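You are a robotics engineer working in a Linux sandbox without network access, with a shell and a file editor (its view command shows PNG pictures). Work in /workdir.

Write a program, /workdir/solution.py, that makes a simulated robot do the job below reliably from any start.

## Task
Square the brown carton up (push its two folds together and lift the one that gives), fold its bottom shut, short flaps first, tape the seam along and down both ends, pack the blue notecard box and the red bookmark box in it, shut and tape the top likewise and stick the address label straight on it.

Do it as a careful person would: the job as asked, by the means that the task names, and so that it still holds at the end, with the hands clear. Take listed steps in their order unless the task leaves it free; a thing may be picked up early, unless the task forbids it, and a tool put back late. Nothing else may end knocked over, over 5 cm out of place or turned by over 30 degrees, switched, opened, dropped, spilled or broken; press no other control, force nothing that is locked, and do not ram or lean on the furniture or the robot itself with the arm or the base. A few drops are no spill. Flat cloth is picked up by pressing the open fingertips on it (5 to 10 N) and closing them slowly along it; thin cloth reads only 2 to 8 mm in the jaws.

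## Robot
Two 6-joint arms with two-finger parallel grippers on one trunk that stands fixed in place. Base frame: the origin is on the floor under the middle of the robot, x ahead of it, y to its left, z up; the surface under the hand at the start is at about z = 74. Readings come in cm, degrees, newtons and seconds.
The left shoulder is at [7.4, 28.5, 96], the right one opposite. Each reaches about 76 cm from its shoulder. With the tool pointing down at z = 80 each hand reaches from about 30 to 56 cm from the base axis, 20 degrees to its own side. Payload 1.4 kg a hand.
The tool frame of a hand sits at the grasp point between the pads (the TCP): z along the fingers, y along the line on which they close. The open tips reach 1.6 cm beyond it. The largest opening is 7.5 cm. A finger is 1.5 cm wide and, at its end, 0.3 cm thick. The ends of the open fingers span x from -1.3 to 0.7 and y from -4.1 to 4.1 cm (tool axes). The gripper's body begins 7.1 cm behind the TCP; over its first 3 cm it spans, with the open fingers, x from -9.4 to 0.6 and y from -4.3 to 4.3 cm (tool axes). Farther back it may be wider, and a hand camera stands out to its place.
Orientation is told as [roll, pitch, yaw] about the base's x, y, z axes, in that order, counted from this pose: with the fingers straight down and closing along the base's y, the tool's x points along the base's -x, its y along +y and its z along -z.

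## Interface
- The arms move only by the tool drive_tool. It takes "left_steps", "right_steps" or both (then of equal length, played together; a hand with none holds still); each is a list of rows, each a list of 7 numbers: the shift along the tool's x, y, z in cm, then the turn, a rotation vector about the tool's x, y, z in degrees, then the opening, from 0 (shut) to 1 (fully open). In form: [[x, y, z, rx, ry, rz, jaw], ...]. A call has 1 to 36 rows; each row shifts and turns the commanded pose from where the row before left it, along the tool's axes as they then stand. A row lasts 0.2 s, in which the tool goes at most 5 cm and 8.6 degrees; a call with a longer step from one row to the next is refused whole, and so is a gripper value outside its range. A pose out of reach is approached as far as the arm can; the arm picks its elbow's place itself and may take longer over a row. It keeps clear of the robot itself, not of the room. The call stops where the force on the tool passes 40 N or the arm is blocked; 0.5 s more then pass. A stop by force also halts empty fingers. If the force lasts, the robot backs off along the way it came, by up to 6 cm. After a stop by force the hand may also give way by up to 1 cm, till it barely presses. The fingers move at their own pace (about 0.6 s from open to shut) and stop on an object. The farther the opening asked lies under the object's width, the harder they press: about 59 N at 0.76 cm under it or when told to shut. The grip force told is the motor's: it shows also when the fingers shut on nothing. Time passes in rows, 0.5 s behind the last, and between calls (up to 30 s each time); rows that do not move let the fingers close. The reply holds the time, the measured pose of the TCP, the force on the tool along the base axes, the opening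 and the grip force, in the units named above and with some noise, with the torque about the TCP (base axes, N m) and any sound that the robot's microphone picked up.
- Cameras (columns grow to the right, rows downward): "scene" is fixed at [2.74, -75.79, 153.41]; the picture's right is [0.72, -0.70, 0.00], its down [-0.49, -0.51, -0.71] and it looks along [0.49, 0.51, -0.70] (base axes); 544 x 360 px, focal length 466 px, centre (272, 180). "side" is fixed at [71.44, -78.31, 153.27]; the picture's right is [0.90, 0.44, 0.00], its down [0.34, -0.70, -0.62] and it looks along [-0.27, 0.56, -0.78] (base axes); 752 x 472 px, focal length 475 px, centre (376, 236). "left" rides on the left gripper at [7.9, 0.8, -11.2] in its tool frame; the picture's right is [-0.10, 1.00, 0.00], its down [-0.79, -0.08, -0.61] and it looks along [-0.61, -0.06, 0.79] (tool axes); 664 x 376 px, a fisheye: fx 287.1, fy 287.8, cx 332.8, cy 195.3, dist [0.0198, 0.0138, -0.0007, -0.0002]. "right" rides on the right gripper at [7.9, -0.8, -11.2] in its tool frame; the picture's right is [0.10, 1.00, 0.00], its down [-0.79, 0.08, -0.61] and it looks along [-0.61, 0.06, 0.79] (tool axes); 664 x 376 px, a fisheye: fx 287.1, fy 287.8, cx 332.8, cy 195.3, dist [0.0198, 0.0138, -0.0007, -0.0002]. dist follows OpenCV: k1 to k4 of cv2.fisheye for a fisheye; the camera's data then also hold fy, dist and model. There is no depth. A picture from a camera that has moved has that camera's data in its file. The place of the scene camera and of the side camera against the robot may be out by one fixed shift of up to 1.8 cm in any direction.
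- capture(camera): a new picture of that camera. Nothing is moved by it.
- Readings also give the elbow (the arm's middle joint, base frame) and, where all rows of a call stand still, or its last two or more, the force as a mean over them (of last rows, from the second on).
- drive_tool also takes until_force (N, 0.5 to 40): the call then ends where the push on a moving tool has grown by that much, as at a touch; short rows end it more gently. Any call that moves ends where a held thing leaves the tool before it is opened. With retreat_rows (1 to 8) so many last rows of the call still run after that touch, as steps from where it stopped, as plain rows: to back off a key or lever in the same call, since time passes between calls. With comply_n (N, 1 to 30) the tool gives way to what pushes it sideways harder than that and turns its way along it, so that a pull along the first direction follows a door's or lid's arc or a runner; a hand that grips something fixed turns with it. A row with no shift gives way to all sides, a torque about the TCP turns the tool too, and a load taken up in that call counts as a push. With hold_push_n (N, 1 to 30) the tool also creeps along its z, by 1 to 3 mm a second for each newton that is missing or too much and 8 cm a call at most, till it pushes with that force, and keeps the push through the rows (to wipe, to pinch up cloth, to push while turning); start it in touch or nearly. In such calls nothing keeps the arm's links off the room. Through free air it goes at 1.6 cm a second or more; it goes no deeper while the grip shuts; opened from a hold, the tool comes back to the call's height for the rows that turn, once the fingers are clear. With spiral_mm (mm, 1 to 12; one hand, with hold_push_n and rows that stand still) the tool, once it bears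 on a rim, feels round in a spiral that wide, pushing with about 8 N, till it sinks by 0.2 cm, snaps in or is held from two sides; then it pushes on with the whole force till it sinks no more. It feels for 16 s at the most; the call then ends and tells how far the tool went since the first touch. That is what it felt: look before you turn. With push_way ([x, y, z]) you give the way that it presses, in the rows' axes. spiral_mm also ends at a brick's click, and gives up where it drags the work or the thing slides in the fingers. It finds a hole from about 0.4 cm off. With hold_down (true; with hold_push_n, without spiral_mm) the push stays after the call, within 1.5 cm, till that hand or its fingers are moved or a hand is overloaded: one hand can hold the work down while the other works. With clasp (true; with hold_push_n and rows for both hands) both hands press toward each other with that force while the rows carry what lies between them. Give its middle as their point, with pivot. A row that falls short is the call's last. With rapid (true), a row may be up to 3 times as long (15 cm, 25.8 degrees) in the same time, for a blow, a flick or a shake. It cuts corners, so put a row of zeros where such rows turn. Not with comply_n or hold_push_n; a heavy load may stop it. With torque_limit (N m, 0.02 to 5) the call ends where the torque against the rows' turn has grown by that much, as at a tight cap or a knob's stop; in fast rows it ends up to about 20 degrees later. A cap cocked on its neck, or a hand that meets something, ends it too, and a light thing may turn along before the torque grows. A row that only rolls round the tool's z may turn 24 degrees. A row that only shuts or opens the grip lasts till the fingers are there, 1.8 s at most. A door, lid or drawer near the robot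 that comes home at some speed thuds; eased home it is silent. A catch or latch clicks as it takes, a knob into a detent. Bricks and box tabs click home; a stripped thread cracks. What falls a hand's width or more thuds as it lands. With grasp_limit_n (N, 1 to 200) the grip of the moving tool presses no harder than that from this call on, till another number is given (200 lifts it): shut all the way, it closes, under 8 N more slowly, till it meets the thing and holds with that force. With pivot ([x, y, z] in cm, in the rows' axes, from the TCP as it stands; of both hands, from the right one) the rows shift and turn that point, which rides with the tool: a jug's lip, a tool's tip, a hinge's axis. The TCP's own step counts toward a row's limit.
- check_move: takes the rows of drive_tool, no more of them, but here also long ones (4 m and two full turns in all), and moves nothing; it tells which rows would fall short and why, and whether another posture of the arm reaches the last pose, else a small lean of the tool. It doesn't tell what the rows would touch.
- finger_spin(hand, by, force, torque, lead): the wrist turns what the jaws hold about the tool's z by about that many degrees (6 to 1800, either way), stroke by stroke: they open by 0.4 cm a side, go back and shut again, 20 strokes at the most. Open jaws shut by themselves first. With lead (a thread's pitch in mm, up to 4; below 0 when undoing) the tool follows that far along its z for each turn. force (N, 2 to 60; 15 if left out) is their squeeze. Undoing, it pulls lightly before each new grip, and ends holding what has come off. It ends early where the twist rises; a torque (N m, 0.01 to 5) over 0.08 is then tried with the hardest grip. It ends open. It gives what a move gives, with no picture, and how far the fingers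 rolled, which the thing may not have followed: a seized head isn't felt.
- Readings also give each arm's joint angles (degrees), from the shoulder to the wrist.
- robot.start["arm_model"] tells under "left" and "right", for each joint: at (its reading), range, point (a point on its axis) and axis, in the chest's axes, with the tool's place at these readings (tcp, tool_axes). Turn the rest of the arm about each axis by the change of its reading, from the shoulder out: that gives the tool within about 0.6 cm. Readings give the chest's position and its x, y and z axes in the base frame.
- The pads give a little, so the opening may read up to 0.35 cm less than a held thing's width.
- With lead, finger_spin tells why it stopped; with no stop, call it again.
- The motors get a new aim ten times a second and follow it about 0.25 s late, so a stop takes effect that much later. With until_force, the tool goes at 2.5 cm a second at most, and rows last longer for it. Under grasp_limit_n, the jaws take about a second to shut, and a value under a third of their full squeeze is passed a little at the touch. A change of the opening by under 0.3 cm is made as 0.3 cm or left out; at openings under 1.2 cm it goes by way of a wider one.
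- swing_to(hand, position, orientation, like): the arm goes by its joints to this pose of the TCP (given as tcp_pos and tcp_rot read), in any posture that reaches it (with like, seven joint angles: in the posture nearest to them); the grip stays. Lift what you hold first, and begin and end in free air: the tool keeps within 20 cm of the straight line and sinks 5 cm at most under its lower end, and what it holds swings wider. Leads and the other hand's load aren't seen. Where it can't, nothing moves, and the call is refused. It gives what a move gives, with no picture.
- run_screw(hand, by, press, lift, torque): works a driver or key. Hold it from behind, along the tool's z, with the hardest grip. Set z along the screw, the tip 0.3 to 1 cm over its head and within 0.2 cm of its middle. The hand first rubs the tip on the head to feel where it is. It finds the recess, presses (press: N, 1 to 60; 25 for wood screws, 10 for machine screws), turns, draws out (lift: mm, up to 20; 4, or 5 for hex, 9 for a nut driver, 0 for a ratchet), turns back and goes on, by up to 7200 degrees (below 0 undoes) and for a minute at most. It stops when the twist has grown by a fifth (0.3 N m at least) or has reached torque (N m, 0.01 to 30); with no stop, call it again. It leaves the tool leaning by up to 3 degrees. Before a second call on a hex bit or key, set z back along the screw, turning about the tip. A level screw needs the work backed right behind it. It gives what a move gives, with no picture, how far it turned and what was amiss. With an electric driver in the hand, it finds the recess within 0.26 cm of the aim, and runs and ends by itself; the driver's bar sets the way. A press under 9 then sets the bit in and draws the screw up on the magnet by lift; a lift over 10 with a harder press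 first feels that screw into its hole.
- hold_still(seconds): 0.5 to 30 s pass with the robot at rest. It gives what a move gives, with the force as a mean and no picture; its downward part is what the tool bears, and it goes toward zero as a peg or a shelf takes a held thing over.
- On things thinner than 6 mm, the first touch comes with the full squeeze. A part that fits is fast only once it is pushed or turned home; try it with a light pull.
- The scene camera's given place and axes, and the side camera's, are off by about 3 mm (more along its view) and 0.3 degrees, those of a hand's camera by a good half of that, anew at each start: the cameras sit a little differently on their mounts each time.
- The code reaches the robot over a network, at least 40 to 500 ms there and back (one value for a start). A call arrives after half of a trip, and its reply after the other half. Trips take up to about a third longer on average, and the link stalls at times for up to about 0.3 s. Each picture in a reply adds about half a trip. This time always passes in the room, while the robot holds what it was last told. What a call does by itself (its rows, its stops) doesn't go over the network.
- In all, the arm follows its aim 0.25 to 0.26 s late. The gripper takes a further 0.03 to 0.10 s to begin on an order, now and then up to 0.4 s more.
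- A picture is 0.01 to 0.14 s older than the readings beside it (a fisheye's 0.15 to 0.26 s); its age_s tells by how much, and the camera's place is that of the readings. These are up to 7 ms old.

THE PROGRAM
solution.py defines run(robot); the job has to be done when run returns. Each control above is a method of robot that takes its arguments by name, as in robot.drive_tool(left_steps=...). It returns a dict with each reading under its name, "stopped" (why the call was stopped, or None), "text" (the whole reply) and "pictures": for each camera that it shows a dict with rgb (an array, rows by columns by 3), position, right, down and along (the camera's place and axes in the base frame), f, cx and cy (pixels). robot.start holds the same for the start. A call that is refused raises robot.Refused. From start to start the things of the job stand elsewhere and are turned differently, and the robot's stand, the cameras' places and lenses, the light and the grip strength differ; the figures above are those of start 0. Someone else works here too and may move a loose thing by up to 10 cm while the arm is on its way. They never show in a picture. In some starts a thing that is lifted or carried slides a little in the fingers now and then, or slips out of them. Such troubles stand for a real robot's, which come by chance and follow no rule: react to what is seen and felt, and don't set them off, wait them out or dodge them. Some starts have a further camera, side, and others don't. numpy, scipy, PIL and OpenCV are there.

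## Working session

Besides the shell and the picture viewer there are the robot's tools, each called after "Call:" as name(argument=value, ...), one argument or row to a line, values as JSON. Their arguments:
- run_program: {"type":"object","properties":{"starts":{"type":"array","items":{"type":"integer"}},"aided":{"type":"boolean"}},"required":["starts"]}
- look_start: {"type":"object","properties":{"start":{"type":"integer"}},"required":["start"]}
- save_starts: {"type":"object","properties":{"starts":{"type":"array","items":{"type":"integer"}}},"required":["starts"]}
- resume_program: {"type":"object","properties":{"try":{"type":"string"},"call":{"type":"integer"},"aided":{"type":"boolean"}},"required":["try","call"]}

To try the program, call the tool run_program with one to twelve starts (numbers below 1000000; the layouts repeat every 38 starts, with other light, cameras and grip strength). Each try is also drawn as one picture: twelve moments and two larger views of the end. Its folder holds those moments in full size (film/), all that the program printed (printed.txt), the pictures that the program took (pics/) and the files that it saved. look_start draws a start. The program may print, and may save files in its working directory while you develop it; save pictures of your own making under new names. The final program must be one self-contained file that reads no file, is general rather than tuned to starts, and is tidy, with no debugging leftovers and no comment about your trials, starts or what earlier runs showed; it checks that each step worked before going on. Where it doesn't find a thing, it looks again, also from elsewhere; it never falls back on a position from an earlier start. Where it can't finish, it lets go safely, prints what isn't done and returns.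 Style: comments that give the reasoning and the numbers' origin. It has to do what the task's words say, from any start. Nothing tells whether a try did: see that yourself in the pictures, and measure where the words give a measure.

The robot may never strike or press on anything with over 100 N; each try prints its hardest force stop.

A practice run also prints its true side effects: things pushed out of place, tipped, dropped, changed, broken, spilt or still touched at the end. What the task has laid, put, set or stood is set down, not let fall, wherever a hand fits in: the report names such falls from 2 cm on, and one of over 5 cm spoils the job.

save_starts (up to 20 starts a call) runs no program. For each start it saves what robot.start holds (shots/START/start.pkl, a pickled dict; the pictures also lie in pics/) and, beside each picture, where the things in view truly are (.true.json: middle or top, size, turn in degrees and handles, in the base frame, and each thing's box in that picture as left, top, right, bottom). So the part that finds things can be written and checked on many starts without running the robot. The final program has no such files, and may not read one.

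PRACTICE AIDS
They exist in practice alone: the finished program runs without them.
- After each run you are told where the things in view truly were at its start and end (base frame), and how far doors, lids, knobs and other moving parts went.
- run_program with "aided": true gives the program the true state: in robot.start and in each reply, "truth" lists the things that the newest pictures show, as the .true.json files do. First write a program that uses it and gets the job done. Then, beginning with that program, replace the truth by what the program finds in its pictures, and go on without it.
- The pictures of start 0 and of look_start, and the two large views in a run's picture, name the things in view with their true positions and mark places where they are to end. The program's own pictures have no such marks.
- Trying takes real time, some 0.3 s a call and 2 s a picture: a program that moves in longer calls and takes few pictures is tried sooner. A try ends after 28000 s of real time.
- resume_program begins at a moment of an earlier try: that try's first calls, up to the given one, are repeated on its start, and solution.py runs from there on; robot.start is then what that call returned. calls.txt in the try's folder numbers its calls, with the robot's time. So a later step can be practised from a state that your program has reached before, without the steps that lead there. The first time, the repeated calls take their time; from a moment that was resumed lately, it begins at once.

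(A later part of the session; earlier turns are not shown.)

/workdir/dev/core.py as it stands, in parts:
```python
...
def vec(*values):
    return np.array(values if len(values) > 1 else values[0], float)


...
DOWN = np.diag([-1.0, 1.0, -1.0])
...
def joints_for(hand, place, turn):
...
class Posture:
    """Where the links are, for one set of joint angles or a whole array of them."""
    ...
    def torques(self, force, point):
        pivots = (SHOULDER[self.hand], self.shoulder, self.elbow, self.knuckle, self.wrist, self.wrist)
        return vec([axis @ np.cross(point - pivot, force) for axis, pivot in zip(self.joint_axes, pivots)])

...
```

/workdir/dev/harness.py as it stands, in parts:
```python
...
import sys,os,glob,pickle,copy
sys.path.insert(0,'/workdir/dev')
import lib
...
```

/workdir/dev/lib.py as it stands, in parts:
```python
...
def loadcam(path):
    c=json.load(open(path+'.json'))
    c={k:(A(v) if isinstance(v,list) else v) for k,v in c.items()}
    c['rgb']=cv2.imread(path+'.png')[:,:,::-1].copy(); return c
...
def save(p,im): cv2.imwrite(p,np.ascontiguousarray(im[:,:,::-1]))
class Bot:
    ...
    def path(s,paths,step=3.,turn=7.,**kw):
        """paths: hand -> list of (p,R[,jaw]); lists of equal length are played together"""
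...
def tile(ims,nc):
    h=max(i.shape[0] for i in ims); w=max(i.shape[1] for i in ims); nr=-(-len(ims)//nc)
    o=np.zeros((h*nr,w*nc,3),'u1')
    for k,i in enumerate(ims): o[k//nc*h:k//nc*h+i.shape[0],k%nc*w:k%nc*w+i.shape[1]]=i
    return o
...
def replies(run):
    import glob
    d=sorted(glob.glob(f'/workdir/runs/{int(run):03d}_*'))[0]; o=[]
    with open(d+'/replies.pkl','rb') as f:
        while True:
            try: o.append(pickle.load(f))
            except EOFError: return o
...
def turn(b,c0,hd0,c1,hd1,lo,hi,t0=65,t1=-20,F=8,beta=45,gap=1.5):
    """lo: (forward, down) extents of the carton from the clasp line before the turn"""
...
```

```bash
cd /workdir && cat dev/lib.py | sed -n 1,343p
```

```text
import os, sys, json, pickle, numpy as np, cv2
from scipy.spatial.transform import Rotation as Ro, Slerp
np.set_printoptions(precision=2, suppress=True, linewidth=160)
R0=np.diag([-1.,1,-1])
def A(*a): return np.array(a if len(a)>1 else a[0],float)
def unit(v): v=np.asarray(v,float); return v/np.linalg.norm(v)
def rpy2R(r): return Ro.from_euler('xyz',r,degrees=True).as_matrix()@R0
def R2rpy(R): return Ro.from_matrix(R@R0).as_euler('xyz',degrees=True)
def rot(axis,deg): return Ro.from_rotvec(unit(axis)*np.radians(deg)).as_matrix()
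def rv(R): return np.degrees(Ro.from_matrix(R).as_rotvec())
X,Y,Z=np.eye(3)
def frame(z,x=None,y=None):
    z=unit(z)
    if x is not None:
        x=unit(A(x)-z*(z@A(x))); y=np.cross(z,x)
    else:
        y=unit(A(y)-z*(z@A(y))); x=np.cross(y,z)
    return np.c_[x,y,z]
def rodr(k,a):
    K=np.array([[0,-k[2],k[1]],[k[2],0,-k[0]],[-k[1],k[0],0]])
    return np.eye(3)+np.sin(a)*K+(1-np.cos(a))*K@K
IDX=[0,1,3,4,5,6]
class Kin:
    def __init__(s,m):
        s.at=A(m['at'])[IDX]; s.rng=A(m['range'])[IDX]
        s.pt=A(m['point'])[IDX]+[0,0,96]; s.ax=A(m['axis'])[IDX]; s.ax/=np.linalg.norm(s.ax,axis=1)[:,None]
        s.tcp=A(m['tcp'])+[0,0,96]; s.R=Ro.from_matrix(A(m['tool_axes']).T).as_matrix()
    def fk(s,q,full=False):
        R=np.eye(3); t=np.zeros(3); P=[];AX=[]
        for i in range(6):
            P.append(R@s.pt[i]+t); AX.append(R@s.ax[i])
            Ri=rodr(s.ax[i],np.radians(q[i]-s.at[i]))
            t=t+R@(s.pt[i]-Ri@s.pt[i]); R=R@Ri
        if full: return R@s.tcp+t,R@s.R,A(P),A(AX)
        return R@s.tcp+t,R@s.R
    def jac(s,q):
        p,R,P,AX=s.fk(q,True)
        return p,R,np.r_[np.cross(AX,p-P).T,AX.T]
    def ik(s,p,R,q0,margin=1.,it=60):
        q=A(q0).copy(); W=A(1,1,1,20,20,20)
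        for k in range(it):
            pc,Rc,J=s.jac(q)
            e=np.r_[p-pc,np.radians(rv(R@Rc.T))]*W
            if np.linalg.norm(e)<0.01: break
            J=J*W[:,None]
            d=np.degrees(np.linalg.solve(J.T@J+0.5*np.eye(6),J.T@e))
            d*=min(1,20/max(1e-9,abs(d).max()))
            q=np.clip(q+d,s.rng[:,0]+margin,s.rng[:,1]-margin)
        return q,np.linalg.norm(e)
def project(cam,P):
    d=np.atleast_2d(A(P))-cam['position']
    x,y,z=d@cam['right'],d@cam['down'],d@cam['along']
    if cam.get('model')=='fisheye':
        r=np.hypot(x,y)+1e-12; th=np.arctan2(r,z); k=cam['dist']
        td=th*(1+k[0]*th**2+k[1]*th**4+k[2]*th**6+k[3]*th**8)
        return np.c_[cam['cx']+cam['f']*td*x/r,cam['cy']+cam['fy']*td*y/r]
    return np.c_[cam['cx']+cam['f']*x/z,cam['cy']+cam['f']*y/z]
def rays(cam,uv):
    uv=np.atleast_2d(A(uv))
    x=(uv[:,0]-cam['cx'])/cam['f']; y=(uv[:,1]-cam['cy'])/cam.get('fy',cam['f'])
    if cam.get('model')=='fisheye':
        td=np.hypot(x,y)+1e-12; th=td.copy(); k=cam['dist']
        for _ in range(8): th=td/(1+k[0]*th**2+k[1]*th**4+k[2]*th**6+k[3]*th**8)
        x,y,z=np.sin(th)*x/td,np.sin(th)*y/td,np.cos(th)
    else: z=np.ones_like(x)
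    d=np.outer(x,cam['right'])+np.outer(y,cam['down'])+np.outer(z,cam['along'])
    return d/np.linalg.norm(d,axis=1)[:,None]
def onplane(cam,uv,z):
    d=rays(cam,uv); return cam['position']+d*((z-cam['position'][2])/d[:,2])[:,None]
def loadcam(path):
    c=json.load(open(path+'.json'))
    c={k:(A(v) if isinstance(v,list) else v) for k,v in c.items()}
    c['rgb']=cv2.imread(path+'.png')[:,:,::-1].copy(); return c
def warp(cam,o,u,v,w,h,ppc):
    """picture of the plane o+a*u+b*v, a in 0..w (columns), b in 0..h (rows)"""
    a,b=np.meshgrid(np.arange(int(w*ppc))/ppc,np.arange(int(h*ppc))/ppc)
    P=A(o)+a.reshape(-1,1)*A(u)+b.reshape(-1,1)*A(v)
    m=project(cam,P).reshape(a.shape+(2,)).astype('f4')
    return cv2.remap(cam['rgb'],m[...,0],m[...,1],cv2.INTER_CUBIC)
def save(p,im): cv2.imwrite(p,np.ascontiguousarray(im[:,:,::-1]))
class Bot:
    def __init__(s,robot,model=None):
        s.robot=robot; s.r=robot.start; s.n=0
        model=robot.start.get('arm_model') or pickle.load(open('/workdir/shots/0/start.pkl','rb'))['arm_model']
        s.kin={h:Kin(model[h]) for h in('left','right')}
        s.cmd={h:s.pose(h) for h in s.kin}
        s.jaw={h:min(1,s.r[h+'_grip_width']/7.5) for h in s.kin}
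        s.T={}; s.upd(s.r)
    def upd(s,r):
        for t in r.get('truth',[]): s.T[t['name']]=t
        if 't' in r: s.r=r
        if os.getcwd().startswith('/workdir/runs'):
            with open('replies.pkl','ab') as f: pickle.dump(({k:v for k,v in r.items() if k not in('pictures','text')},dict(s.cmd)),f)
        return r
    def pose(s,h): return A(s.r[h+'_tcp_pos']),rpy2R(s.r[h+'_tcp_rot'])
    def q(s,h): return A(s.r[h+'_joint angles'])[IDX]
    def cap(s,c): return s.upd(s.robot.capture(camera=c))['pictures'][c]
    def show(s,tag='',hands=('left','right')):
        for h in hands:
            r=s.r; print(f"{tag} t={r['t']} {h[0]} p={A(r[h+'_tcp_pos'])} r={A(r[h+'_tcp_rot'])} err={s.pose(h)[0]-s.cmd[h][0]} F={A(r[h+'_wrist_force'])} w={r[h+'_grip_width']} q={s.q(h)}", r['stopped'] or '')
    def swing(s,h,p,R,like=None):
        kw={} if like is None else {'like':[float(v) for v in np.insert(like,2,0)]}
        s.upd(s.robot.swing_to(hand=h,position=[float(v) for v in p],orientation=[float(v) for v in R2rpy(R)],**kw))
        s.cmd[h]=(A(p),R); return s.r
    def path(s,paths,step=3.,turn=7.,**kw):
        """paths: hand -> list of (p,R[,jaw]); lists of equal length are played together"""
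        hs=list(paths); n=len(paths[hs[0]]); seq={h:[] for h in hs}
        cur={h:(s.cmd[h][0],s.cmd[h][1],s.jaw[h]) for h in hs}
        for i in range(n):
            nxt={h:(A(paths[h][i][0]),paths[h][i][1],paths[h][i][2] if len(paths[h][i])>2 else cur[h][2]) for h in hs}
            k=max(1,max(int(np.ceil(max(np.linalg.norm(nxt[h][0]-cur[h][0])/step,np.linalg.norm(rv(cur[h][1].T@nxt[h][1]))/turn)-1e-6)) for h in hs))
            for h in hs:
                w=Ro.from_matrix(cur[h][1].T@nxt[h][1]).as_rotvec()
                for j in range(1,k+1):
                    seq[h].append((cur[h][0]+(nxt[h][0]-cur[h][0])*j/k,cur[h][1]@Ro.from_rotvec(w*j/k).as_matrix(),nxt[h][2]))
            cur=nxt
        N=len(seq[hs[0]])
        for h in hs:
            q=s.q(h)
            for i,(p2,R2,j) in enumerate(seq[h]):
                q,e=s.kin[h].ik(p2,R2,q)
                if e>0.1: raise Exception(f'unreachable {h} row {i}/{N} p={p2} q={q} e={e:.2f}')
        for a in range(0,N,36):
            args={}
            for h in hs:
                p,R=s.cmd[h]; rows=[]
                for p2,R2,j in seq[h][a:a+36]:
                    rows.append([float(v) for v in(*(R.T@(p2-p)),*rv(R.T@R2),j)]); p,R=p2,R2
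                args[h+'_steps']=rows; s.cmd[h]=(p,R); s.jaw[h]=j
            r=s.upd(s.robot.drive_tool(**args,**kw))
            short=[k for k in r if 'short' in k]
            if short: print('SHORT',[(k,r[k]) for k in short])
            if r['stopped'] or short:
                for h in hs: s.cmd[h]=s.pose(h)
                break
        return s.r
    def go(s,h,p=None,R=None,jaw=None,**kw):
        return s.path({h:[(s.cmd[h][0] if p is None else p,s.cmd[h][1] if R is None else R,s.jaw[h] if jaw is None else jaw)]},**kw)
CAMP={'left':A(7.9,0.8,-11.2),'right':A(7.9,-0.8,-11.2)}
CAMA={'left':unit([-0.61,-0.06,0.79]),'right':unit([-0.61,0.06,0.79])}
def view_pose(b,h,campos,target,rolls=range(-180,180,15),q0=None,a=None):
    """tool pose that puts the hand camera at campos, looking at target; best roll by joint margins"""
    k=b.kin[h]; al=unit(A(target)-A(campos)); best=None
    a=unit([-0.25,0,0.97]) if a is None else a; F=frame(a,y=Y)
    base=frame(al,y=np.cross(Z,al) if abs(al[2])<0.99 else Y)
    for r in rolls:
        R=rot(al,r)@base@F.T; p=A(campos)-R@CAMP[h]
        sh=A(6,30 if h=='left' else -30); az=np.degrees(np.arctan2(p[1]-sh[1],p[0]-sh[0]))*(-1 if h=='left' else 1)
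        q,e=k.ik(p,R,A(az,20,90,20,90,0))
        if e<0.05:
            m=np.minimum(q-k.rng[:,0],k.rng[:,1]-q).min()
            sc=min(m,20)-abs(r)*0.05
            if best is None or sc>best[0]: best=(sc,p,R,q,r)
    return best
def look(cam,target,fov,n=400,up=Z):
    """pinhole re-rendering of a picture, centred on target"""
    al=unit(A(target)-cam['position']); r=unit(np.cross(al,up)); d=np.cross(al,r)
    w=2*np.tan(np.radians(fov/2))
    return warp(cam,cam['position']+al-(r+d)*w/2,r,d,w*1.0001,w*1.0001,n/w)[:n,:n]
def tile(ims,nc):
    h=max(i.shape[0] for i in ims); w=max(i.shape[1] for i in ims); nr=-(-len(ims)//nc)
    o=np.zeros((h*nr,w*nc,3),'u1')
    for k,i in enumerate(ims): o[k//nc*h:k//nc*h+i.shape[0],k%nc*w:k%nc*w+i.shape[1]]=i
    return o
def pics(run,cam='*'):
    import glob
    d=sorted(glob.glob(f'/workdir/runs/{int(run):03d}_*'))[0]
    return [loadcam(f[:-4]) for f in sorted(glob.glob(f'{d}/pics/[0-9]*_{cam}.png'))]
def cart(b,tag=''):
    o=[]
    for n in('right wall','left wall','back wall','left bottom flap','right bottom flap','front bottom flap','back bottom flap','left top flap','right top flap','front top flap','back top flap'):
        t=b.T.get('brown carton '+n)
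        o.append(''.join(w[0] for w in n.split())+'='+(f"{t['now']:.0f}" if t else '?'))
    t=b.T.get('brown carton',{})
    print(tag,' '.join(o),t.get('centre'),t.get('yaw'),t.get('tilt'))
SH={'left':A(6,30,96),'right':A(6,-30,96)}
def seed(h,p):
    az=np.degrees(np.arctan2(p[1]-SH[h][1],p[0]-SH[h][0]))*(-1 if h=='left' else 1)
    return A(az,40,80,30,90,0)
def dirv(az,tilt):
    """tool z: heading az (deg from +x), tilt from straight down"""
    a,t=np.radians([az,tilt]); return A(np.sin(t)*np.cos(a),np.sin(t)*np.sin(a),-np.cos(t))
def tool(az,tilt,roll=0):
    """fingers heading az, tilted from straight down; roll 0: camera under/behind, jaws closing level"""
    return rot(Z,az)@rot(Y,-tilt)@R0@rot(Z,roll)
def solve(b,h,p,R):
    k=b.kin[h]; best=None
    for r6 in(0,80,-80):
        q0=seed(h,p); q0[5]=r6
        q,e=k.ik(A(p),R,q0)
        if e<0.05: return q
    return None
def tip(p,R,d=1.6): return A(p)-R[:,2]*d
def sw(b,h,p,R):
    q=solve(b,h,p,R)
    if q is None: raise Exception(f'no ik {h} {p}')
    return b.swing(h,p,R,q)
def quiet():
    sys.stdout=open('log.txt','w',buffering=1)
def sh(b,tag=''):
    o=tag
    for h in('left','right'):
        r=b.r; p,R=b.pose(h); f=lambda v:'['+' '.join(f'{x:.1f}' for x in v)+']'
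        o+=f" {h[0].upper()} tip{f(p+R[:,2]*1.6)} e{f(p-b.cmd[h][0])} de{f(rv(R@b.cmd[h][1].T))} F{f(r[h+'_wrist_force'])} w{r[h+'_grip_width']:.1f}"
    print(o,b.r['stopped'] or '')

def replies(run):
    import glob
    d=sorted(glob.glob(f'/workdir/runs/{int(run):03d}_*'))[0]; o=[]
    with open(d+'/replies.pkl','rb') as f:
        while True:
            try: o.append(pickle.load(f))
            except EOFError: return o
KP=A(80,80,80,10.3,10.3,10.3)
def loaded(b,h,p,R,F,at=None):
    """the command that leaves the tool at p,R while it presses with F (N, base) at the point at"""
    k=b.kin[h]; q,e=k.ik(A(p),R,b.q(h)); _,_,J=k.jac(q)
    at=p+R[:,2]*1.6 if at is None else at
    tau=(J[:3].T@A(F)+J[3:].T@np.cross(at-p,A(F)))/100
    return k.fk(q+np.degrees(tau/KP))
def follow(b,h,p,R,gain=1.):
    """command that reaches p,R if the present load stays"""
    k=b.kin[h]; qm,_=k.ik(*b.pose(h),b.q(h)); qc,_=k.ik(*b.cmd[h],qm); qd,e=k.ik(A(p),R,qm)
    return k.fk(qd+(qc-qm)*gain)
def resume(robot,run,idx=-1,jaw=None):
    """Bot for a resumed try: commanded poses as they stood at reply idx of that run"""
    quiet(); b=Bot(robot); rs=replies(run)
    t=robot.start.get('t')
    m=[c for r,c in rs if t is not None and r.get('t') is not None and abs(r['t']-t)<0.06]
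    b.cmd=dict(m[-1] if m else rs[idx][1])
    if jaw: b.jaw=dict(zip(('left','right'),jaw))
    return b
LO=A(-148,-88,2,-88,2,-118); HI=A(173,118,175,88,178,118)
def aik(h,p,R):
    """closed-form joints (deg) and the least margin to a limit (deg; negative = out of reach)"""
    s=1 if h=='right' else -1
    W=A(p)-16.6*R[:,2]-4.46*R[:,0]-A(6,-30*s,96)
    a=np.arctan2(W[1],W[0]); e=A(np.cos(a),np.sin(a),0); n=A(-e[1],e[0],0)
    z=R[:,2]; ph=np.arctan2(z@e,-z[2]); link=e*np.sin(ph)-Z*np.cos(ph)
    q5=np.arcsin(np.clip(z@n,-1,1))
    r=np.hypot(W[0],W[1])-2-7.42*np.sin(ph); hgt=W[2]+7.42*np.cos(ph); d=np.hypot(r,hgt)
    c=(d*d-26.4**2-25.23**2)/(2*26.4*25.23); el=np.arccos(np.clip(c,-1,1))
    q2=np.arctan2(r,hgt)-np.arctan2(25.23*np.sin(el),26.4+25.23*np.cos(el))
    x0=-(e*np.cos(ph)+Z*np.sin(ph)); y0=np.cross(z,x0)
    q6=np.arctan2(R[:,0]@y0,R[:,0]@x0)
    q=np.degrees([s*a,q2,el,0,-s*q5,s*q6]); q[2]+=13.76; q[3]=179.9-np.degrees(ph)-q[1]-q[2]; q[4]+=90
    m=min((q-LO).min(),(HI-q).min(),(51.63-d)*4)
    return q,m
def sw(b,h,p,R):
    q,m=aik(h,p,R)
    if m<0: raise Exception(f'no ik {h} {p} {q}')
    return b.swing(h,p,R,q)
def grip(g,a,back=20):
    a=np.radians(a); z=A(np.sin(a),0,-np.cos(a)); x=A(np.cos(a),0,np.sin(a))*(1 if g else -1)
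    return A(-back,3.45,0),frame(z,x=x)
def gunR(d,lam):
    l=np.radians(lam); x=-(Z*np.cos(l)+d*np.sin(l)); y=Z*np.sin(l)-d*np.cos(l)
    return np.c_[x,y,np.cross(x,y)]
def gun(b,tag=''):
    t=b.T.get('red tape gun',{}); print(tag,'gun',t.get('centre'),t.get('yaw'),t.get('tilt'),t.get('handles'),[ {k:v for k,v in t.items() if k!='box'} for n,t in b.T.items() if 'tape' in n and n!='red tape gun'])
def s1(b,h,tag=''):
    r=b.r; p,R=b.pose(h); f=lambda v:'['+' '.join(f'{x:.1f}' for x in v)+']'
    print(f"{tag} {h[0].upper()} p{f(p)} e{f(p-b.cmd[h][0])} de{f(rv(R@b.cmd[h][1].T))} F{f(r[h+'_wrist_force'])} T{A(r[h+'_wrist_torque'])} w{r[h+'_grip_width']:.1f}",r['stopped'] or '',r.get('sound') or '')
def jpath(b,h,p,R,n=None):
    q0=aik(h,*b.cmd[h])[0]; q1,m=aik(h,p,R)
    if m<0: raise Exception(f'no ik {h} {p} {q1}')
    n=n or int(abs(q1-q0).max()/5)+1
    return [b.kin[h].fk(q0+(q1-q0)*i/n) for i in range(1,n)]+[(p,R)]
def loads(b,h,p,R,FF):
    """command that leaves the tool at p,R while it exerts the forces F at the points at"""
    k=b.kin[h]; q,e=k.ik(A(p),R,aik(h,p,R)[0]); _,_,J=k.jac(q)
    tau=sum(J[:3].T@A(F)+J[3:].T@np.cross(at-p,A(F)) for F,at in FF)/100
    return k.fk(np.clip(q+np.degrees(tau/KP),LO+1.5,HI-1.5))
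class Gun:
    def __init__(s,b,a=15,back=20): s.b=b; s.gp,s.gR=grip(1,a,back)
    def cmd(s,P,G,F=(0,0,0)):
        return loads(s.b,'right',P+G@s.gp,G@s.gR,[(Z*4.3,P+G@A(-11,5,0)),(A(F),P)])
    def now(s):
        p,R=s.b.pose('right'); G=R@s.gR.T; return p-G@s.gp,G
    def log(s,tag=''):
        P,G=s.now(); r=s.b.r; t=s.b.T['red tape gun']
        print(tag,'roller',P,'nose',G[:,0],'F',A(r['right_wrist_force']),'T',A(r['right_wrist_torque']),r['stopped'] or '',r.get('sound') or '','| true',A(t['centre'])-(P+G@A(-14.3,5.15,0)),A(t['handles'][0])-(P+G@A(-23.6,3.45,0)))
def claspP(h,c,hd,beta,tilt,half=10.6):
    s=1 if h=='right' else -1
    d=rot(Z,hd)@X
    R=rot(Z,hd-90)@rot(Y,-tilt)@rot(X,s*beta)@R0
    return tip(A(c)-d*s*half,R),R,d*s
def both(f): return {h:f(h) for h in('left','right')}
def turn(b,c0,hd0,c1,hd1,lo,hi,t0=65,t1=-20,F=8,beta=45,gap=1.5):
    """lo: (forward, down) extents of the carton from the clasp line before the turn"""
    c0=A(c0); c1=A(c1)
    def cm(h,c,hd,t,F,half=10.6,w=0):
        p,R,n=claspP(h,c,hd,beta,t,half); return loads(b,h,p,R,[(n*F+Z*w,p+R[:,2]*1.6)])+(0,)
    for h in('left','right'):
        p,R,_=cm(h,c0+Z*8,hd0,t0-15,0,16); sw(b,h,p,R)
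    b.path(both(lambda h:[cm(h,c0,hd0,t0,0,13),cm(h,c0,hd0,t0,0,10.6)]),step=2); sh(b,'touch'); cart(b)
    b.path(both(lambda h:[cm(h,c0,hd0,t0,F)]),step=.7); sh(b,'squeeze'); cart(b)
    def way(h):
        o=[cm(h,c0+Z*gap,hd0,t0,F,w=.5)]
        for k in np.linspace(0,1,10)[1:]:
            th=np.radians(k*90); c=c0+(c1-c0)*k; c[2]=74+gap+lo[0]*np.sin(th)+lo[1]*np.cos(th)
            o.append(cm(h,c,hd0+(hd1-hd0)*k,t0+(t1-t0)*k,F,w=.5))
        return o
    b.path(both(way),step=2,turn=5); sh(b,'turned'); cart(b); b.cap('side')
    b.path(both(lambda h:[cm(h,c1-Z*.3,hd1,t1,F)]),step=.7); sh(b,'down'); cart(b)
    b.path(both(lambda h:[cm(h,c1,hd1,t1,0),cm(h,c1,hd1,t1,0,14)]),step=1); sh(b,'free'); cart(b)
def cframe(b):
    """centre and axes (d: right->left wall, n: front->back wall, u: top->bottom flaps) from the truth"""
    g=lambda n:A(b.T['brown carton '+n]['centre'])
    L,Rr=g('left wall'),g('right wall'); c=(L+Rr)/2
    return c,unit(L-Rr),unit(g('back wall')-c),-unit(b.T['brown carton back wall']['axis'])
def rel(b,tag=''):
    c,d,n,u=cframe(b); o=f"{tag} c{c} d{d} u{u} sh={b.T['brown carton left wall']['now']:.0f}"
    for h,w in(('left','left wall'),('right','right wall')):
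        p,R=b.pose(h); e=p+R[:,2]*1.6-A(b.T['brown carton '+w]['centre']); o+=f" {h[0].upper()}{A(e@d,e@n,e@u)} F{A(b.r[h+'_wrist_force'])}"
    print(o,b.r['stopped'] or '')
def claspQ(h,c,hd,beta,tilt,half=10.6):
    s=1 if h=='right' else -1; d=rot(Z,hd)@X; be=np.radians(beta)
    R=rot(Z,hd-90)@rot(Y,-tilt)@frame(A(0,s*np.sin(be),-np.cos(be)),x=Y*s)
    return tip(A(c)-d*s*half,R)-R[:,0]*.7,R,d*s
def sw(b,h,p,R,jaw=None):
    pa=jpath(b,h,p,R)
    if jaw is not None: pa=[a+(jaw,) for a in pa]
    return b.path({h:pa},step=4.5,turn=8.4)
def cart_axes(hd,th):
    """d (long axis, to the left), o (toward the open end that is pinched), n (toward the pinched flap) for a tube tipped th from lying"""
    M=rot(Z,hd-90)@rot(Y,th); return M@Y,M@-X,M@Z
def pinchP(h,c,hd,th,gam,depth=2.5,s=0):
    d,o,n=cart_axes(hd,th); k=1 if h=='right' else -1; g=np.radians(gam)
    R=frame(-o*np.cos(g)+d*k*np.sin(g),x=-d*k)
    return tip(A(c)+o*(12.2-depth)+n*7.2+d*s,R),R
def pinchP(h,c,hd,th,gam,tt=None,depth=2.5,s=0):
    d,o,n=cart_axes(hd,th); k=1 if h=='right' else -1; g=np.radians(gam)
    o2=cart_axes(hd,th if tt is None else tt)[1]
    R=frame(-o2*np.cos(g)+d*k*np.sin(g),x=-d*k)
    return tip(A(c)+o*(12.2-depth)+n*7.2+d*s,R),R
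def st(b,tag='',h=None):
    c,d,n,u=cframe(b); g=lambda n:f"{b.T['brown carton '+n]['now']:.0f}"
    o=f"{tag} c{c} hd{np.degrees(np.arctan2(d[1],d[0])):.0f} dz{d[2]:.2f} th{np.degrees(np.arctan2(-u[2],u@np.cross(d,Z))):.0f} sh{g('left wall')} B:"+','.join(g(w+' bottom flap') for w in('left','right','front','back'))+' T:'+','.join(g(w+' top flap') for w in('left','right','front','back'))
    for k in([h] if h else('left','right')):
        p,R=b.pose(k); f=lambda v:'['+' '.join(f'{x:.1f}' for x in v)+']'
        o+=f" {k[0].upper()}{f(p+R[:,2]*1.6)} F{f(b.r[k+'_wrist_force'])} w{b.r[k+'_grip_width']:.1f}"
    print(o,b.r['stopped'] or '',b.r.get('sound') or '')
```

```bash
cd /workdir && ls runs | tail -4 && for s in 17 21 33; do echo == $s; cat runs/053_start$s/log.txt | tail -5; ls runs/053_start$s/pics | wc -l; done; ls runs/053_start17/pics | head -20; cat runs/053_start17/pics/$(ls runs/053_start17/pics | grep right.json | sed -n 3p)
```

```text
052_start21
053_start17
053_start21
053_start33
== 17
124
== 21
   STOP stopped in row 8 (right hand): the held thing left the tool; the commanded pose is now the measured one
   HEARD thud
stopped in row 8 (right hand): the held thing left the tool; the commanded pose is now the measured one
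86
== 33
124
000_left.json
000_left.png
000_right.json
000_right.png
000_scene.json
000_scene.png
000_side.json
000_side.png
005_right.json
005_right.png
009_right.json
009_right.png
013_right.json
013_right.png
017_right.json
017_right.png
021_right.json
021_right.png
025_right.json
025_right.png
{"position": [25.35, -20.41, 111.95], "right": [-0.1582, 0.9588, 0.2359], "down": [0.6669, -0.0725, 0.7417], "along": [0.7283, 0.2746, -0.628], "f": 287.1, "cx": 332.8, "cy": 195.3, "fy": 287.8, "dist": [0.0198, 0.0138, -0.0007, -0.0002], "model": "fisheye", "age_s": 0.239}
```

View /workdir/runs/053_start17/film.png

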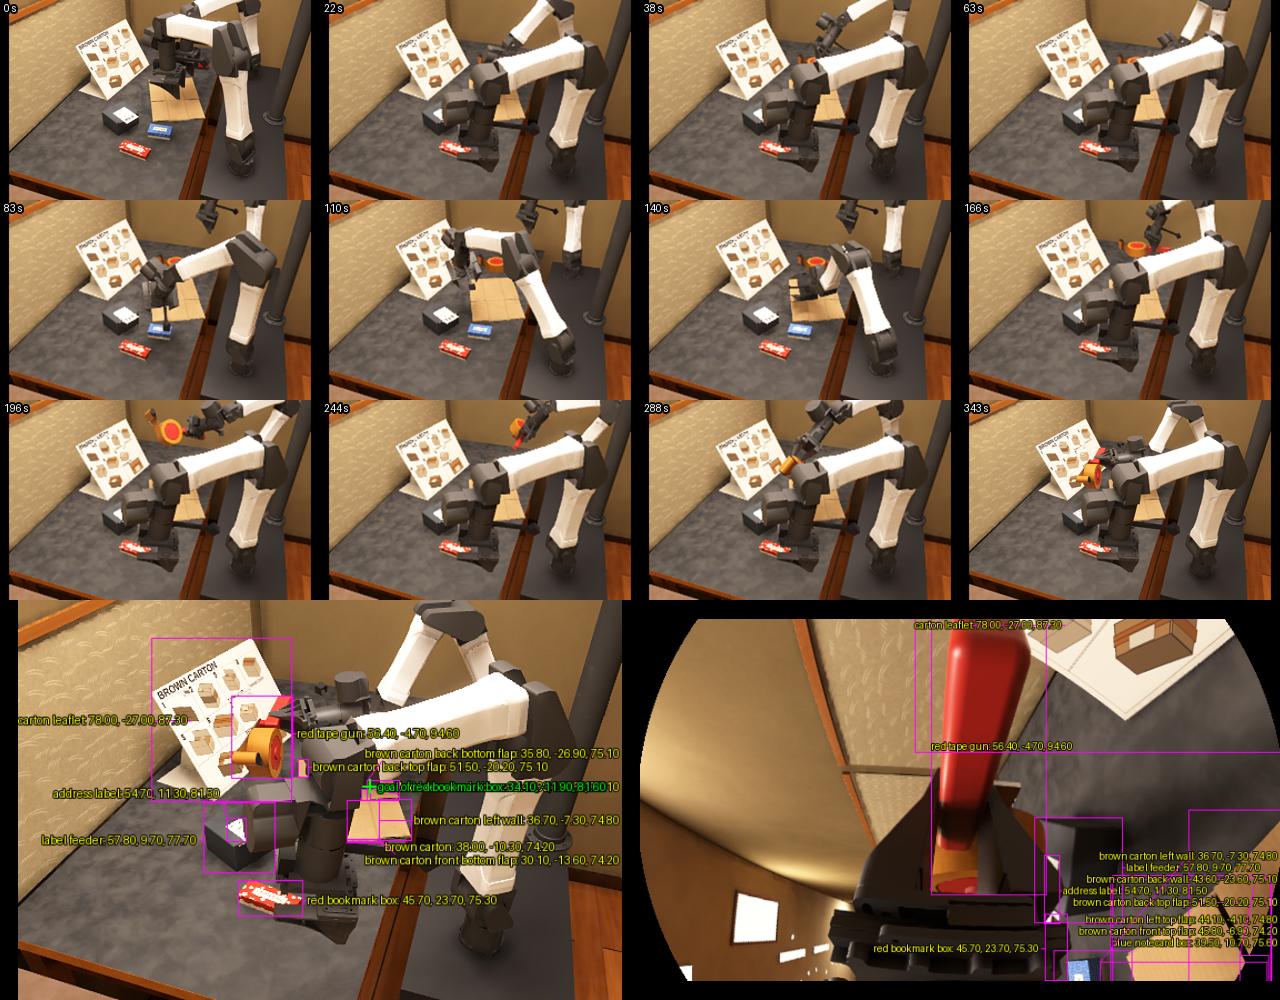

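```bash
cd /workdir && cat > /tmp/c1.py <<'E'
import sys,pickle,glob,json
sys.path.insert(0,'/workdir/dev')
from core import *
np.set_printoptions(precision=2,suppress=True,linewidth=170)
def reps(d):
    o=[]
    with open(d+'/replies.pkl','rb') as f:
        while True:
            try:o.append(pickle.load(f))
            except EOFError: return o
for s in (17,33,21):
    rs=reps(f'/workdir/runs/053_start{s}'); last=None; D=[]
    for r,c in rs:
        if 't' in r: last=r
        else:
            g=[t for t in r.get('truth',[]) if t['name']=='red tape gun']
            if g and last['right_grip_width']<4: D.append((last,g[0],c))
    print(s,len(D)); print(D[3][1]); print({k:v for k,v in D[3][0].items() if 'right' in k})
    pickle.dump(D,open(f'/tmp/gun{s}.pkl','wb'))
E
python3 /tmp/c1.py; ls runs/053_start17; ls runs/053_start17/pics | grep true | head -3; python3 - <<'E'
import pickle
s=pickle.load(open('/workdir/shots/17/start.pkl','rb'))
print(s.keys()); print(s['arm_model'])
E
```

```text
17 31
{'name': 'red tape gun', 'centre': [40.8, -19.9, 90.0], 'size': [30.7, 12.5, 5.8], 'yaw': 37.0, 'tilt': 32, 'foot_top_z': [80.6, 99.4], 'handles': [[34.7, -26.4, 86.7]]}
{'right_tcp_pos': [37.14, -24.63, 87.32], 'right_tcp_rot': [33.1, -33.6, 26.5], 'right_wrist_force': [0.2, 0.1, -5.1], 'right_mean force': [-0.06, 0.08, -3.87], 'right_wrist_torque': [-0.26, 0.25, -0.02], 'right_grip_width': 2.17, 'right_gripper_force': 54.1, 'right_joint angles': [-8.2, 16.2, 0.0, 117.7, 40.4, 44.5, -42.6], 'right_elbow': [15.3, -31.3, 121.41]}
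33 31
{'name': 'red tape gun', 'centre': [40.6, -19.2, 89.3], 'size': [30.7, 12.5, 5.8], 'yaw': 41.0, 'tilt': 28, 'foot_top_z': [80.6, 98.0], 'handles': [[34.9, -26.2, 86.4]]}
{'right_tcp_pos': [37.16, -24.53, 87.4], 'right_tcp_rot': [33.3, -33.5, 26.8], 'right_wrist_force': [-0.6, -0.3, -3.4], 'right_mean force': [0.07, -0.05, -3.89], 'right_wrist_torque': [-0.34, 0.22, -0.02], 'right_grip_width': 2.18, 'right_gripper_force': 54.2, 'right_joint angles': [-8.1, 16.4, 0.0, 117.2, 41.1, 44.4, -42.9], 'right_elbow': [15.4, -31.29, 121.3]}
21 12
{'name': 'red tape gun', 'centre': [41.6, -20.3, 90.7], 'size': [30.7, 12.5, 5.8], 'yaw': 31.0, 'tilt': 37, 'foot_top_z': [81.0, 100.5], 'handles': [[34.9, -26.1, 87.3]]}
{'right_tcp_pos': [37.35, -24.51, 87.51], 'right_tcp_rot': [33.3, -33.8, 26.5], 'right_wrist_force': [-1.0, -0.5, -3.3], 'right_mean force': [-0.09, 0.09, -3.92], 'right_wrist_torque': [-0.28, 0.24, 0.0], 'right_grip_width': 2.18, 'right_gripper_force': 53.1, 'right_joint angles': [-8.0, 16.3, 0.0, 117.1, 40.7, 44.3, -42.4], 'right_elbow': [15.3, -31.31, 121.3]}
calls.txt
film
film.png
log.txt
pics
printed.txt
replies.pkl
solution.py
dict_keys(['stopped', 'text', 't', 'left_tcp_pos', 'left_tcp_rot', 'left_wrist_force', 'left_wrist_torque', 'left_grip_width', 'left_gripper_force', 'left_joint angles', 'left_elbow', 'right_tcp_pos', 'right_tcp_rot', 'right_wrist_force', 'right_wrist_torque', 'right_grip_width', 'right_gripper_force', 'right_joint angles', 'right_elbow', 'chest position', 'chest axes', 'pictures', 'arm_model'])
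{'left': {'at': [30.21, 14.81, 0.0, 81.33, 83.79, 89.72, 30.2], 'range': [[-148.0, 173.0], [-88.0, 118.0], [0.0, 0.0], [2.0, 175.0], [-88.0, 88.0], [2.0, 178.0], [-118.0, 118.0]], 'point': [[6.0, 30.0, -4.09], [7.73, 28.99, 0.0], [7.73, 28.99, 0.0], [13.56, 25.6, 25.52], [35.16, 13.02, 28.87], [38.59, 11.03, 21.48], [35.17, 13.0, 17.94]], 'axis': [[0.0, 0.0, -1.0], [0.5031, 0.8642, 0.0], [0.0, 0.0, 0.0], [0.5031, 0.8642, 0.0], [0.5031, 0.8642, 0.0], [0.8642, -0.5031, 0.0013], [0.0014, 0.0049, 1.0]], 'slides': [False, False, False, False, False, False, False], 'tcp': [30.75, 12.94, 4.85], 'tool_axes': [[-1.0, 0.0002, 0.0014], [0.0002, 1.0, -0.0049], [-0.0014, -0.0049, -1.0]]}, 'right': {'at': [30.97, 15.56, 0.0, 92.44, 72.07, 90.08, 30.8], 'range': [[-148.0, 173.0], [-88.0, 118.0], [0.0, 0.0], [2.0, 175.0], [-88.0, 88.0], [2.0, 178.0], [-118.0, 118.0]], 'point': [[6.0, -30.0, -4.09], [7.71, -28.97, 0.0], [7.71, -28.97, 0.0], [13.78, -25.32, 25.43], [35.35, -12.38, 23.57], [38.73, -10.35, 16.16], [35.35, -12.39, 12.64]], 'axis': [[0.0, 0.0, 1.0], [-0.5147, 0.8574, 0.0], [0.0, 0.0, 0.0], [-0.5147, 0.8574, 0.0], [-0.5147, 0.8574, 0.0], [-0.8574, -0.5147, 0.0012], [-0.0004, -0.0018, -1.0]], 'slides': [False, False, False, False, False, False, False], 'tcp': [30.94, -12.43, -0.46], 'tool_axes': [[-1.0, -0.003, 0.0004], [-0.003, 1.0, -0.0018], [-0.0004, -0.0018, -1.0]]}}
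```

```bash
cd /workdir && cat > /tmp/c2.py <<'E'
import sys,pickle,glob,json
sys.path.insert(0,'/workdir/dev')
from core import *
np.set_printoptions(precision=2,suppress=True,linewidth=170)
def meas(r,h='right'):
    return vec(r[h+'_tcp_pos']),Rotation.from_euler('xyz',r[h+'_tcp_rot'],degrees=True).as_matrix()@DOWN
def grav(P):
    # approximate gravity torque: masses along the arm
    t=np.zeros(6)
    def add(m,p,upto):
        x=P.torques(-Z*m*9.81,p); x[upto:]=0; return x
    t+=add(1.3,(P.shoulder+P.elbow)/2,2)+add(1.2,(P.elbow+P.knuckle)/2,3)+add(.4,P.wrist,4)+add(1.0,P.wrist+P.turn@vec(1,0,5),6)+add(.44,P.place+P.turn@vec(-8,1.5,0),6)
    return t/100
for s in (17,33,21):
    D=pickle.load(open(f'/tmp/gun{s}.pkl','rb'))
    Q=[joints_for('right',*meas(r)) for r,_,_ in D]; C=vec([g['centre'] for _,g,_ in D]); H=vec([g['handles'][0] for _,g,_ in D]); T=vec([g['tilt'] for _,g,_ in D])
    G=vec([grav(Posture('right',q)) for q in Q]); Q=vec(Q)
    P=Posture('right',Q); c0=np.einsum('nij,ni->nj',P.turn,C-P.place); h0=np.einsum('nij,ni->nj',P.turn,H-P.place)
    print(s,'raw spread',c0.std(0),h0.std(0),c0.mean(0),h0.mean(0))
    def res(x,mode):
        dq=x[6:12]+0*Q
        if 'g' in mode: dq=dq+x[12:18]*G
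        if 's' in mode: dq=dq+x[18:24]*(Q-Q.mean(0))/100
        P=Posture('right',Q+dq); b=x[24:27] if 'b' in mode else 0
        return np.r_[(P.place+b+P.turn@x[0:3]-C).ravel(),(P.place+b+P.turn@x[3:6]-H).ravel(),x[6:]*.003]
    for mode in('','g','s','b','gs','gb','gsb'):
        x=np.r_[c0.mean(0),h0.mean(0),np.zeros(21)]
        o=least_squares(res,x,args=(mode,)); e=o.fun[:-21]
        print(f'{mode:4}','rms %.3f max %.2f'%(e.std(),abs(e).max()),'dq',o.x[6:12],'g',o.x[12:18] if 'g' in mode else '','s',o.x[18:24] if 's' in mode else '','b',o.x[24:27] if 'b' in mode else '', 'h',o.x[3:6])
E
python3 /tmp/c2.py
```

```text
17 raw spread [0.23 0.3  0.31] [0.24 0.27 0.27] [-5.98  1.71  2.33] [ 2.78  0.29 -1.07]
     rms 0.227 max 0.74 dq [-0.21 -0.07  0.58 -0.45  0.54 -0.03] g  s  b  h [ 2.64  0.26 -1.16]
g    rms 0.193 max 0.70 dq [-0.22 -1.97  0.82 -1.25  0.75  0.  ] g [ 0.    0.13  0.05  0.23  0.43 -1.49] s  b  h [ 2.7   0.19 -0.98]
s    rms 0.133 max 0.45 dq [-0.36 -0.49  1.03 -0.93  0.85  0.01] g  s [ 1.22  1.17 -0.47 -0.35  0.34  0.06] b  h [ 2.74  0.24 -1.13]
b    rms 0.129 max 0.52 dq [-0.2   0.87 -0.37 -0.69  0.86  0.09] g  s  b [-0.58 -0.26  0.13] h [ 2.74  0.26 -1.08]
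gs   rms 0.123 max 0.39 dq [-0.37 -2.8   1.78 -1.59  0.9   0.  ] g [-0.    0.22 -0.07  0.35  0.14 -3.6 ] s [ 1.22 -1.64 -0.27 -0.05 -0.21  0.03] b  h [ 2.74  0.23 -1.01]
gb   rms 0.105 max 0.41 dq [-0.2  -0.19 -1.05 -1.23  0.95 -0.06] g [0.   0.06 0.17 0.19 0.46 2.08] s  b [-0.55 -0.25  0.2 ] h [ 2.76  0.26 -0.93]
gsb  rms 0.102 max 0.40 dq [-0.2  -1.46  0.09 -1.59  0.99  0.04] g [ 0.    0.17  0.05  0.38  0.01 -0.4 ] s [ 0.21 -1.43  0.06  0.2  -0.78  0.11] b [-0.46 -0.25  0.17] h [ 2.76  0.24 -0.91]
33 raw spread [0.48 0.46 0.44] [0.48 0.41 0.44] [-6.25  1.71  2.53] [ 2.31 -0.03 -1.21]
     rms 0.345 max 0.89 dq [ 0.75 -1.27  1.68 -1.94 -1.29 -0.11] g  s  b  h [ 2.46 -0.03 -0.99]
g    rms 0.291 max 0.88 dq [ 0.74 -3.89  3.17 -2.79 -0.99  0.01] g [ 0.    0.18 -0.09  0.23  0.65  4.48] s  b  h [ 2.52 -0.12 -0.77]
s    rms 0.149 max 0.42 dq [ 0.5  -1.81  2.22 -2.53 -0.78  0.05] g  s [ 1.97  2.34 -0.06  0.09  0.35  0.16] b  h [ 2.59 -0.05 -0.94]
b    rms 0.116 max 0.34 dq [ 0.29  0.36  0.16 -2.5  -0.78 -0.02] g  s  b [-1.09 -0.02  0.22] h [ 2.58 -0.04 -0.87]
gs   rms 0.139 max 0.41 dq [ 0.51 -5.53  4.75 -3.22 -0.79  0.  ] g [-0.    0.38 -0.31  0.36  0.68  3.51] s [ 1.95 -3.17 -0.05  0.01  0.66 -0.1 ] b  h [ 2.59 -0.04 -0.85]
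gb   rms 0.097 max 0.34 dq [ 0.3  -0.64 -0.06 -3.06 -0.68  0.  ] g [-0.    0.06  0.1   0.25  0.45  3.43] s  b [-1.05 -0.01  0.31] h [ 2.6  -0.05 -0.73]
gsb  rms 0.096 max 0.33 dq [ 0.31 -1.81  0.67 -3.05 -0.65 -0.01] g [-0.    0.15  0.02  0.24  0.27  2.48] s [ 0.15 -1.28 -0.06 -0.28 -0.44  0.11] b [-0.98 -0.01  0.23] h [ 2.6  -0.05 -0.7 ]
21 raw spread [0.61 0.46 0.84] [0.65 0.32 0.32] [-5.33  1.73  2.62] [ 3.28  0.6  -1.07]
     rms 0.390 max 1.06 dq [-1.86  1.65 -0.97  1.36  2.66  0.04] g  s  b  h [ 2.73  0.7  -1.52]
g    rms 0.327 max 0.93 dq [-1.68  3.83 -0.22 -1.07  3.54 -0.  ] g [ 0.   -0.17 -0.08  0.23 -3.73 17.34] s  b  h [ 3.27  0.65 -2.15]
s    rms 0.271 max 0.95 dq [-1.83  3.11 -0.48  0.12  3.93  0.11] g  s [-2.23 -1.62  1.55  3.13  5.2   0.48] b  h [ 2.53  0.2  -2.34]
b    rms 0.253 max 0.89 dq [-1.22  0.19 -0.1   2.78  3.86 -0.  ] g  s  b [ 0.96 -0.44 -0.42] h [ 2.62  0.38 -1.63]
gs   rms 0.260 max 0.89 dq [-1.8   7.7  -1.88  0.1   3.77  0.02] g [-0.   -0.48  0.11  0.27 -1.36 -9.97] s [-2.12  4.96  1.91  4.63  4.66  0.56] b  h [ 2.62  0.22 -2.5 ]
gb   rms 0.228 max 1.00 dq [-1.09  1.93  1.69  3.55  3.82 -0.13] g [-0.   -0.1  -0.4  -0.87 -4.38  6.49] s  b [ 1.   -0.45 -1.52] h [ 2.67  0.4  -2.69]
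gsb  rms 0.212 max 1.02 dq [-1.05  5.64  2.78  2.44  3.54 -0.05] g [-0.   -0.53 -0.41 -0.26 -2.91  6.95] s [ 1.4   6.95  0.71  3.38  4.57 -0.34] b [ 1.57 -0.38 -1.09] h [ 2.72  0.5  -2.9 ]
```

```bash
cd /workdir && python3 - <<'E'
import sys; sys.path.insert(0,'dev'); import lib,cv2,numpy as np
ims=[]
for s in range(38):
    c=lib.loadcam(f'shots/{s}/pics/000_scene'); im=cv2.resize(c['rgb'],(272,180),interpolation=cv2.INTER_AREA); cv2.putText(im,str(s),(3,14),0,.5,(255,255,0),1); ims.append(im)
    print(s,c['position'],c['f'],c['rgb'].shape,'side' if __import__('os').path.exists(f'shots/{s}/pics/000_side.png') else '',end=' | ')
lib.save('v/a.png',lib.tile(ims,6))
E
```

```text
0 [  2.74 -75.79 153.41] 465.6 (360, 544, 3) side | 1 [ 64.72  46.43 162.01] 489.1 (360, 544, 3) side | 2 [ 15.61 -61.36 142.74] 385.9 (360, 544, 3) side | 3 [  5.88 -71.98 148.58] 420.6 (360, 544, 3) side | 4 [ 16.26 -55.4  150.78] 450.9 (360, 544, 3) side | 5 [ 14.42 -69.06 144.22] 442.1 (360, 544, 3) side | 6 [ 22.67 -69.06 152.2 ] 433.2 (360, 544, 3) side | 7 [ 71.18  31.48 153.73] 461.7 (360, 544, 3) side | 8 [  0.68 -61.94 139.82] 430.4 (360, 544, 3) side | 9 [ 34.36 -73.85 138.33] 404.9 (360, 544, 3) side | 10 [ 22.88  64.58 159.29] 341.2 (360, 544, 3) side | 11 [ 27.58 -55.13 160.4 ] 432.8 (360, 544, 3) side | 12 [ 38.3  -69.19 168.02] 439.9 (360, 544, 3) side | 13 [ 15.19 -77.45 146.47] 494.5 (360, 544, 3) side | 14 [  9.08  46.53 164.08] 494.5 (360, 544, 3) side | 15 [ 18.3  -60.76 155.66] 434.4 (360, 544, 3) side | 16 [ 75.62  14.56 159.91] 451.0 (360, 544, 3) side | 17 [ 11.36  93.45 156.33] 494.5 (360, 544, 3) side | 18 [ 22.82 -61.42 151.03] 428.7 (360, 544, 3) side | 19 [ 22.9  -70.75 150.31] 473.6 (360, 544, 3) side | 20 [  1.28 -58.06 146.24] 394.3 (360, 544, 3) side | 21 [ 42.84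 -74.03 142.81] 417.5 (360, 544, 3) side | 22 [ 32.85 -70.73 144.18] 383.6 (360, 544, 3) side | 23 [  8.95 -64.12 147.49] 462.9 (360, 544, 3) side | 24 [ 33.03 -78.77 143.1 ] 412.3 (360, 544, 3) side | 25 [ 22.85  52.59 164.02] 481.8 (360, 544, 3) side | 26 [ -2.63 -71.85 138.66] 456.2 (360, 544, 3) side | 27 [ -1.74  37.61 170.08] 494.5 (360, 544, 3) side | 28 [  9.79 -78.06 145.83] 492.6 (360, 544, 3) side | 29 [ 24.92 -78.01 151.29] 421.5 (360, 544, 3) side | 30 [ 17.98 -66.77 147.65] 421.6 (360, 544, 3) side | 31 [ 39.16 -76.08 154.13] 409.7 (360, 544, 3) side | 32 [ 38.1   60.08 146.27] 407.4 (360, 544, 3) side | 33 [ 36.27 -68.14 154.29] 399.3 (360, 544, 3) side | 34 [ 33.81 -74.91 145.45] 390.2 (360, 544, 3) side | 35 [ 20.2  -74.88 143.02] 425.3 (360, 544, 3) side | 36 [ 13.66 -62.72 160.14] 416.7 (360, 544, 3) side | 37 [ 22.45 -68.74 148.33] 383.1 (360, 544, 3) side | 
```

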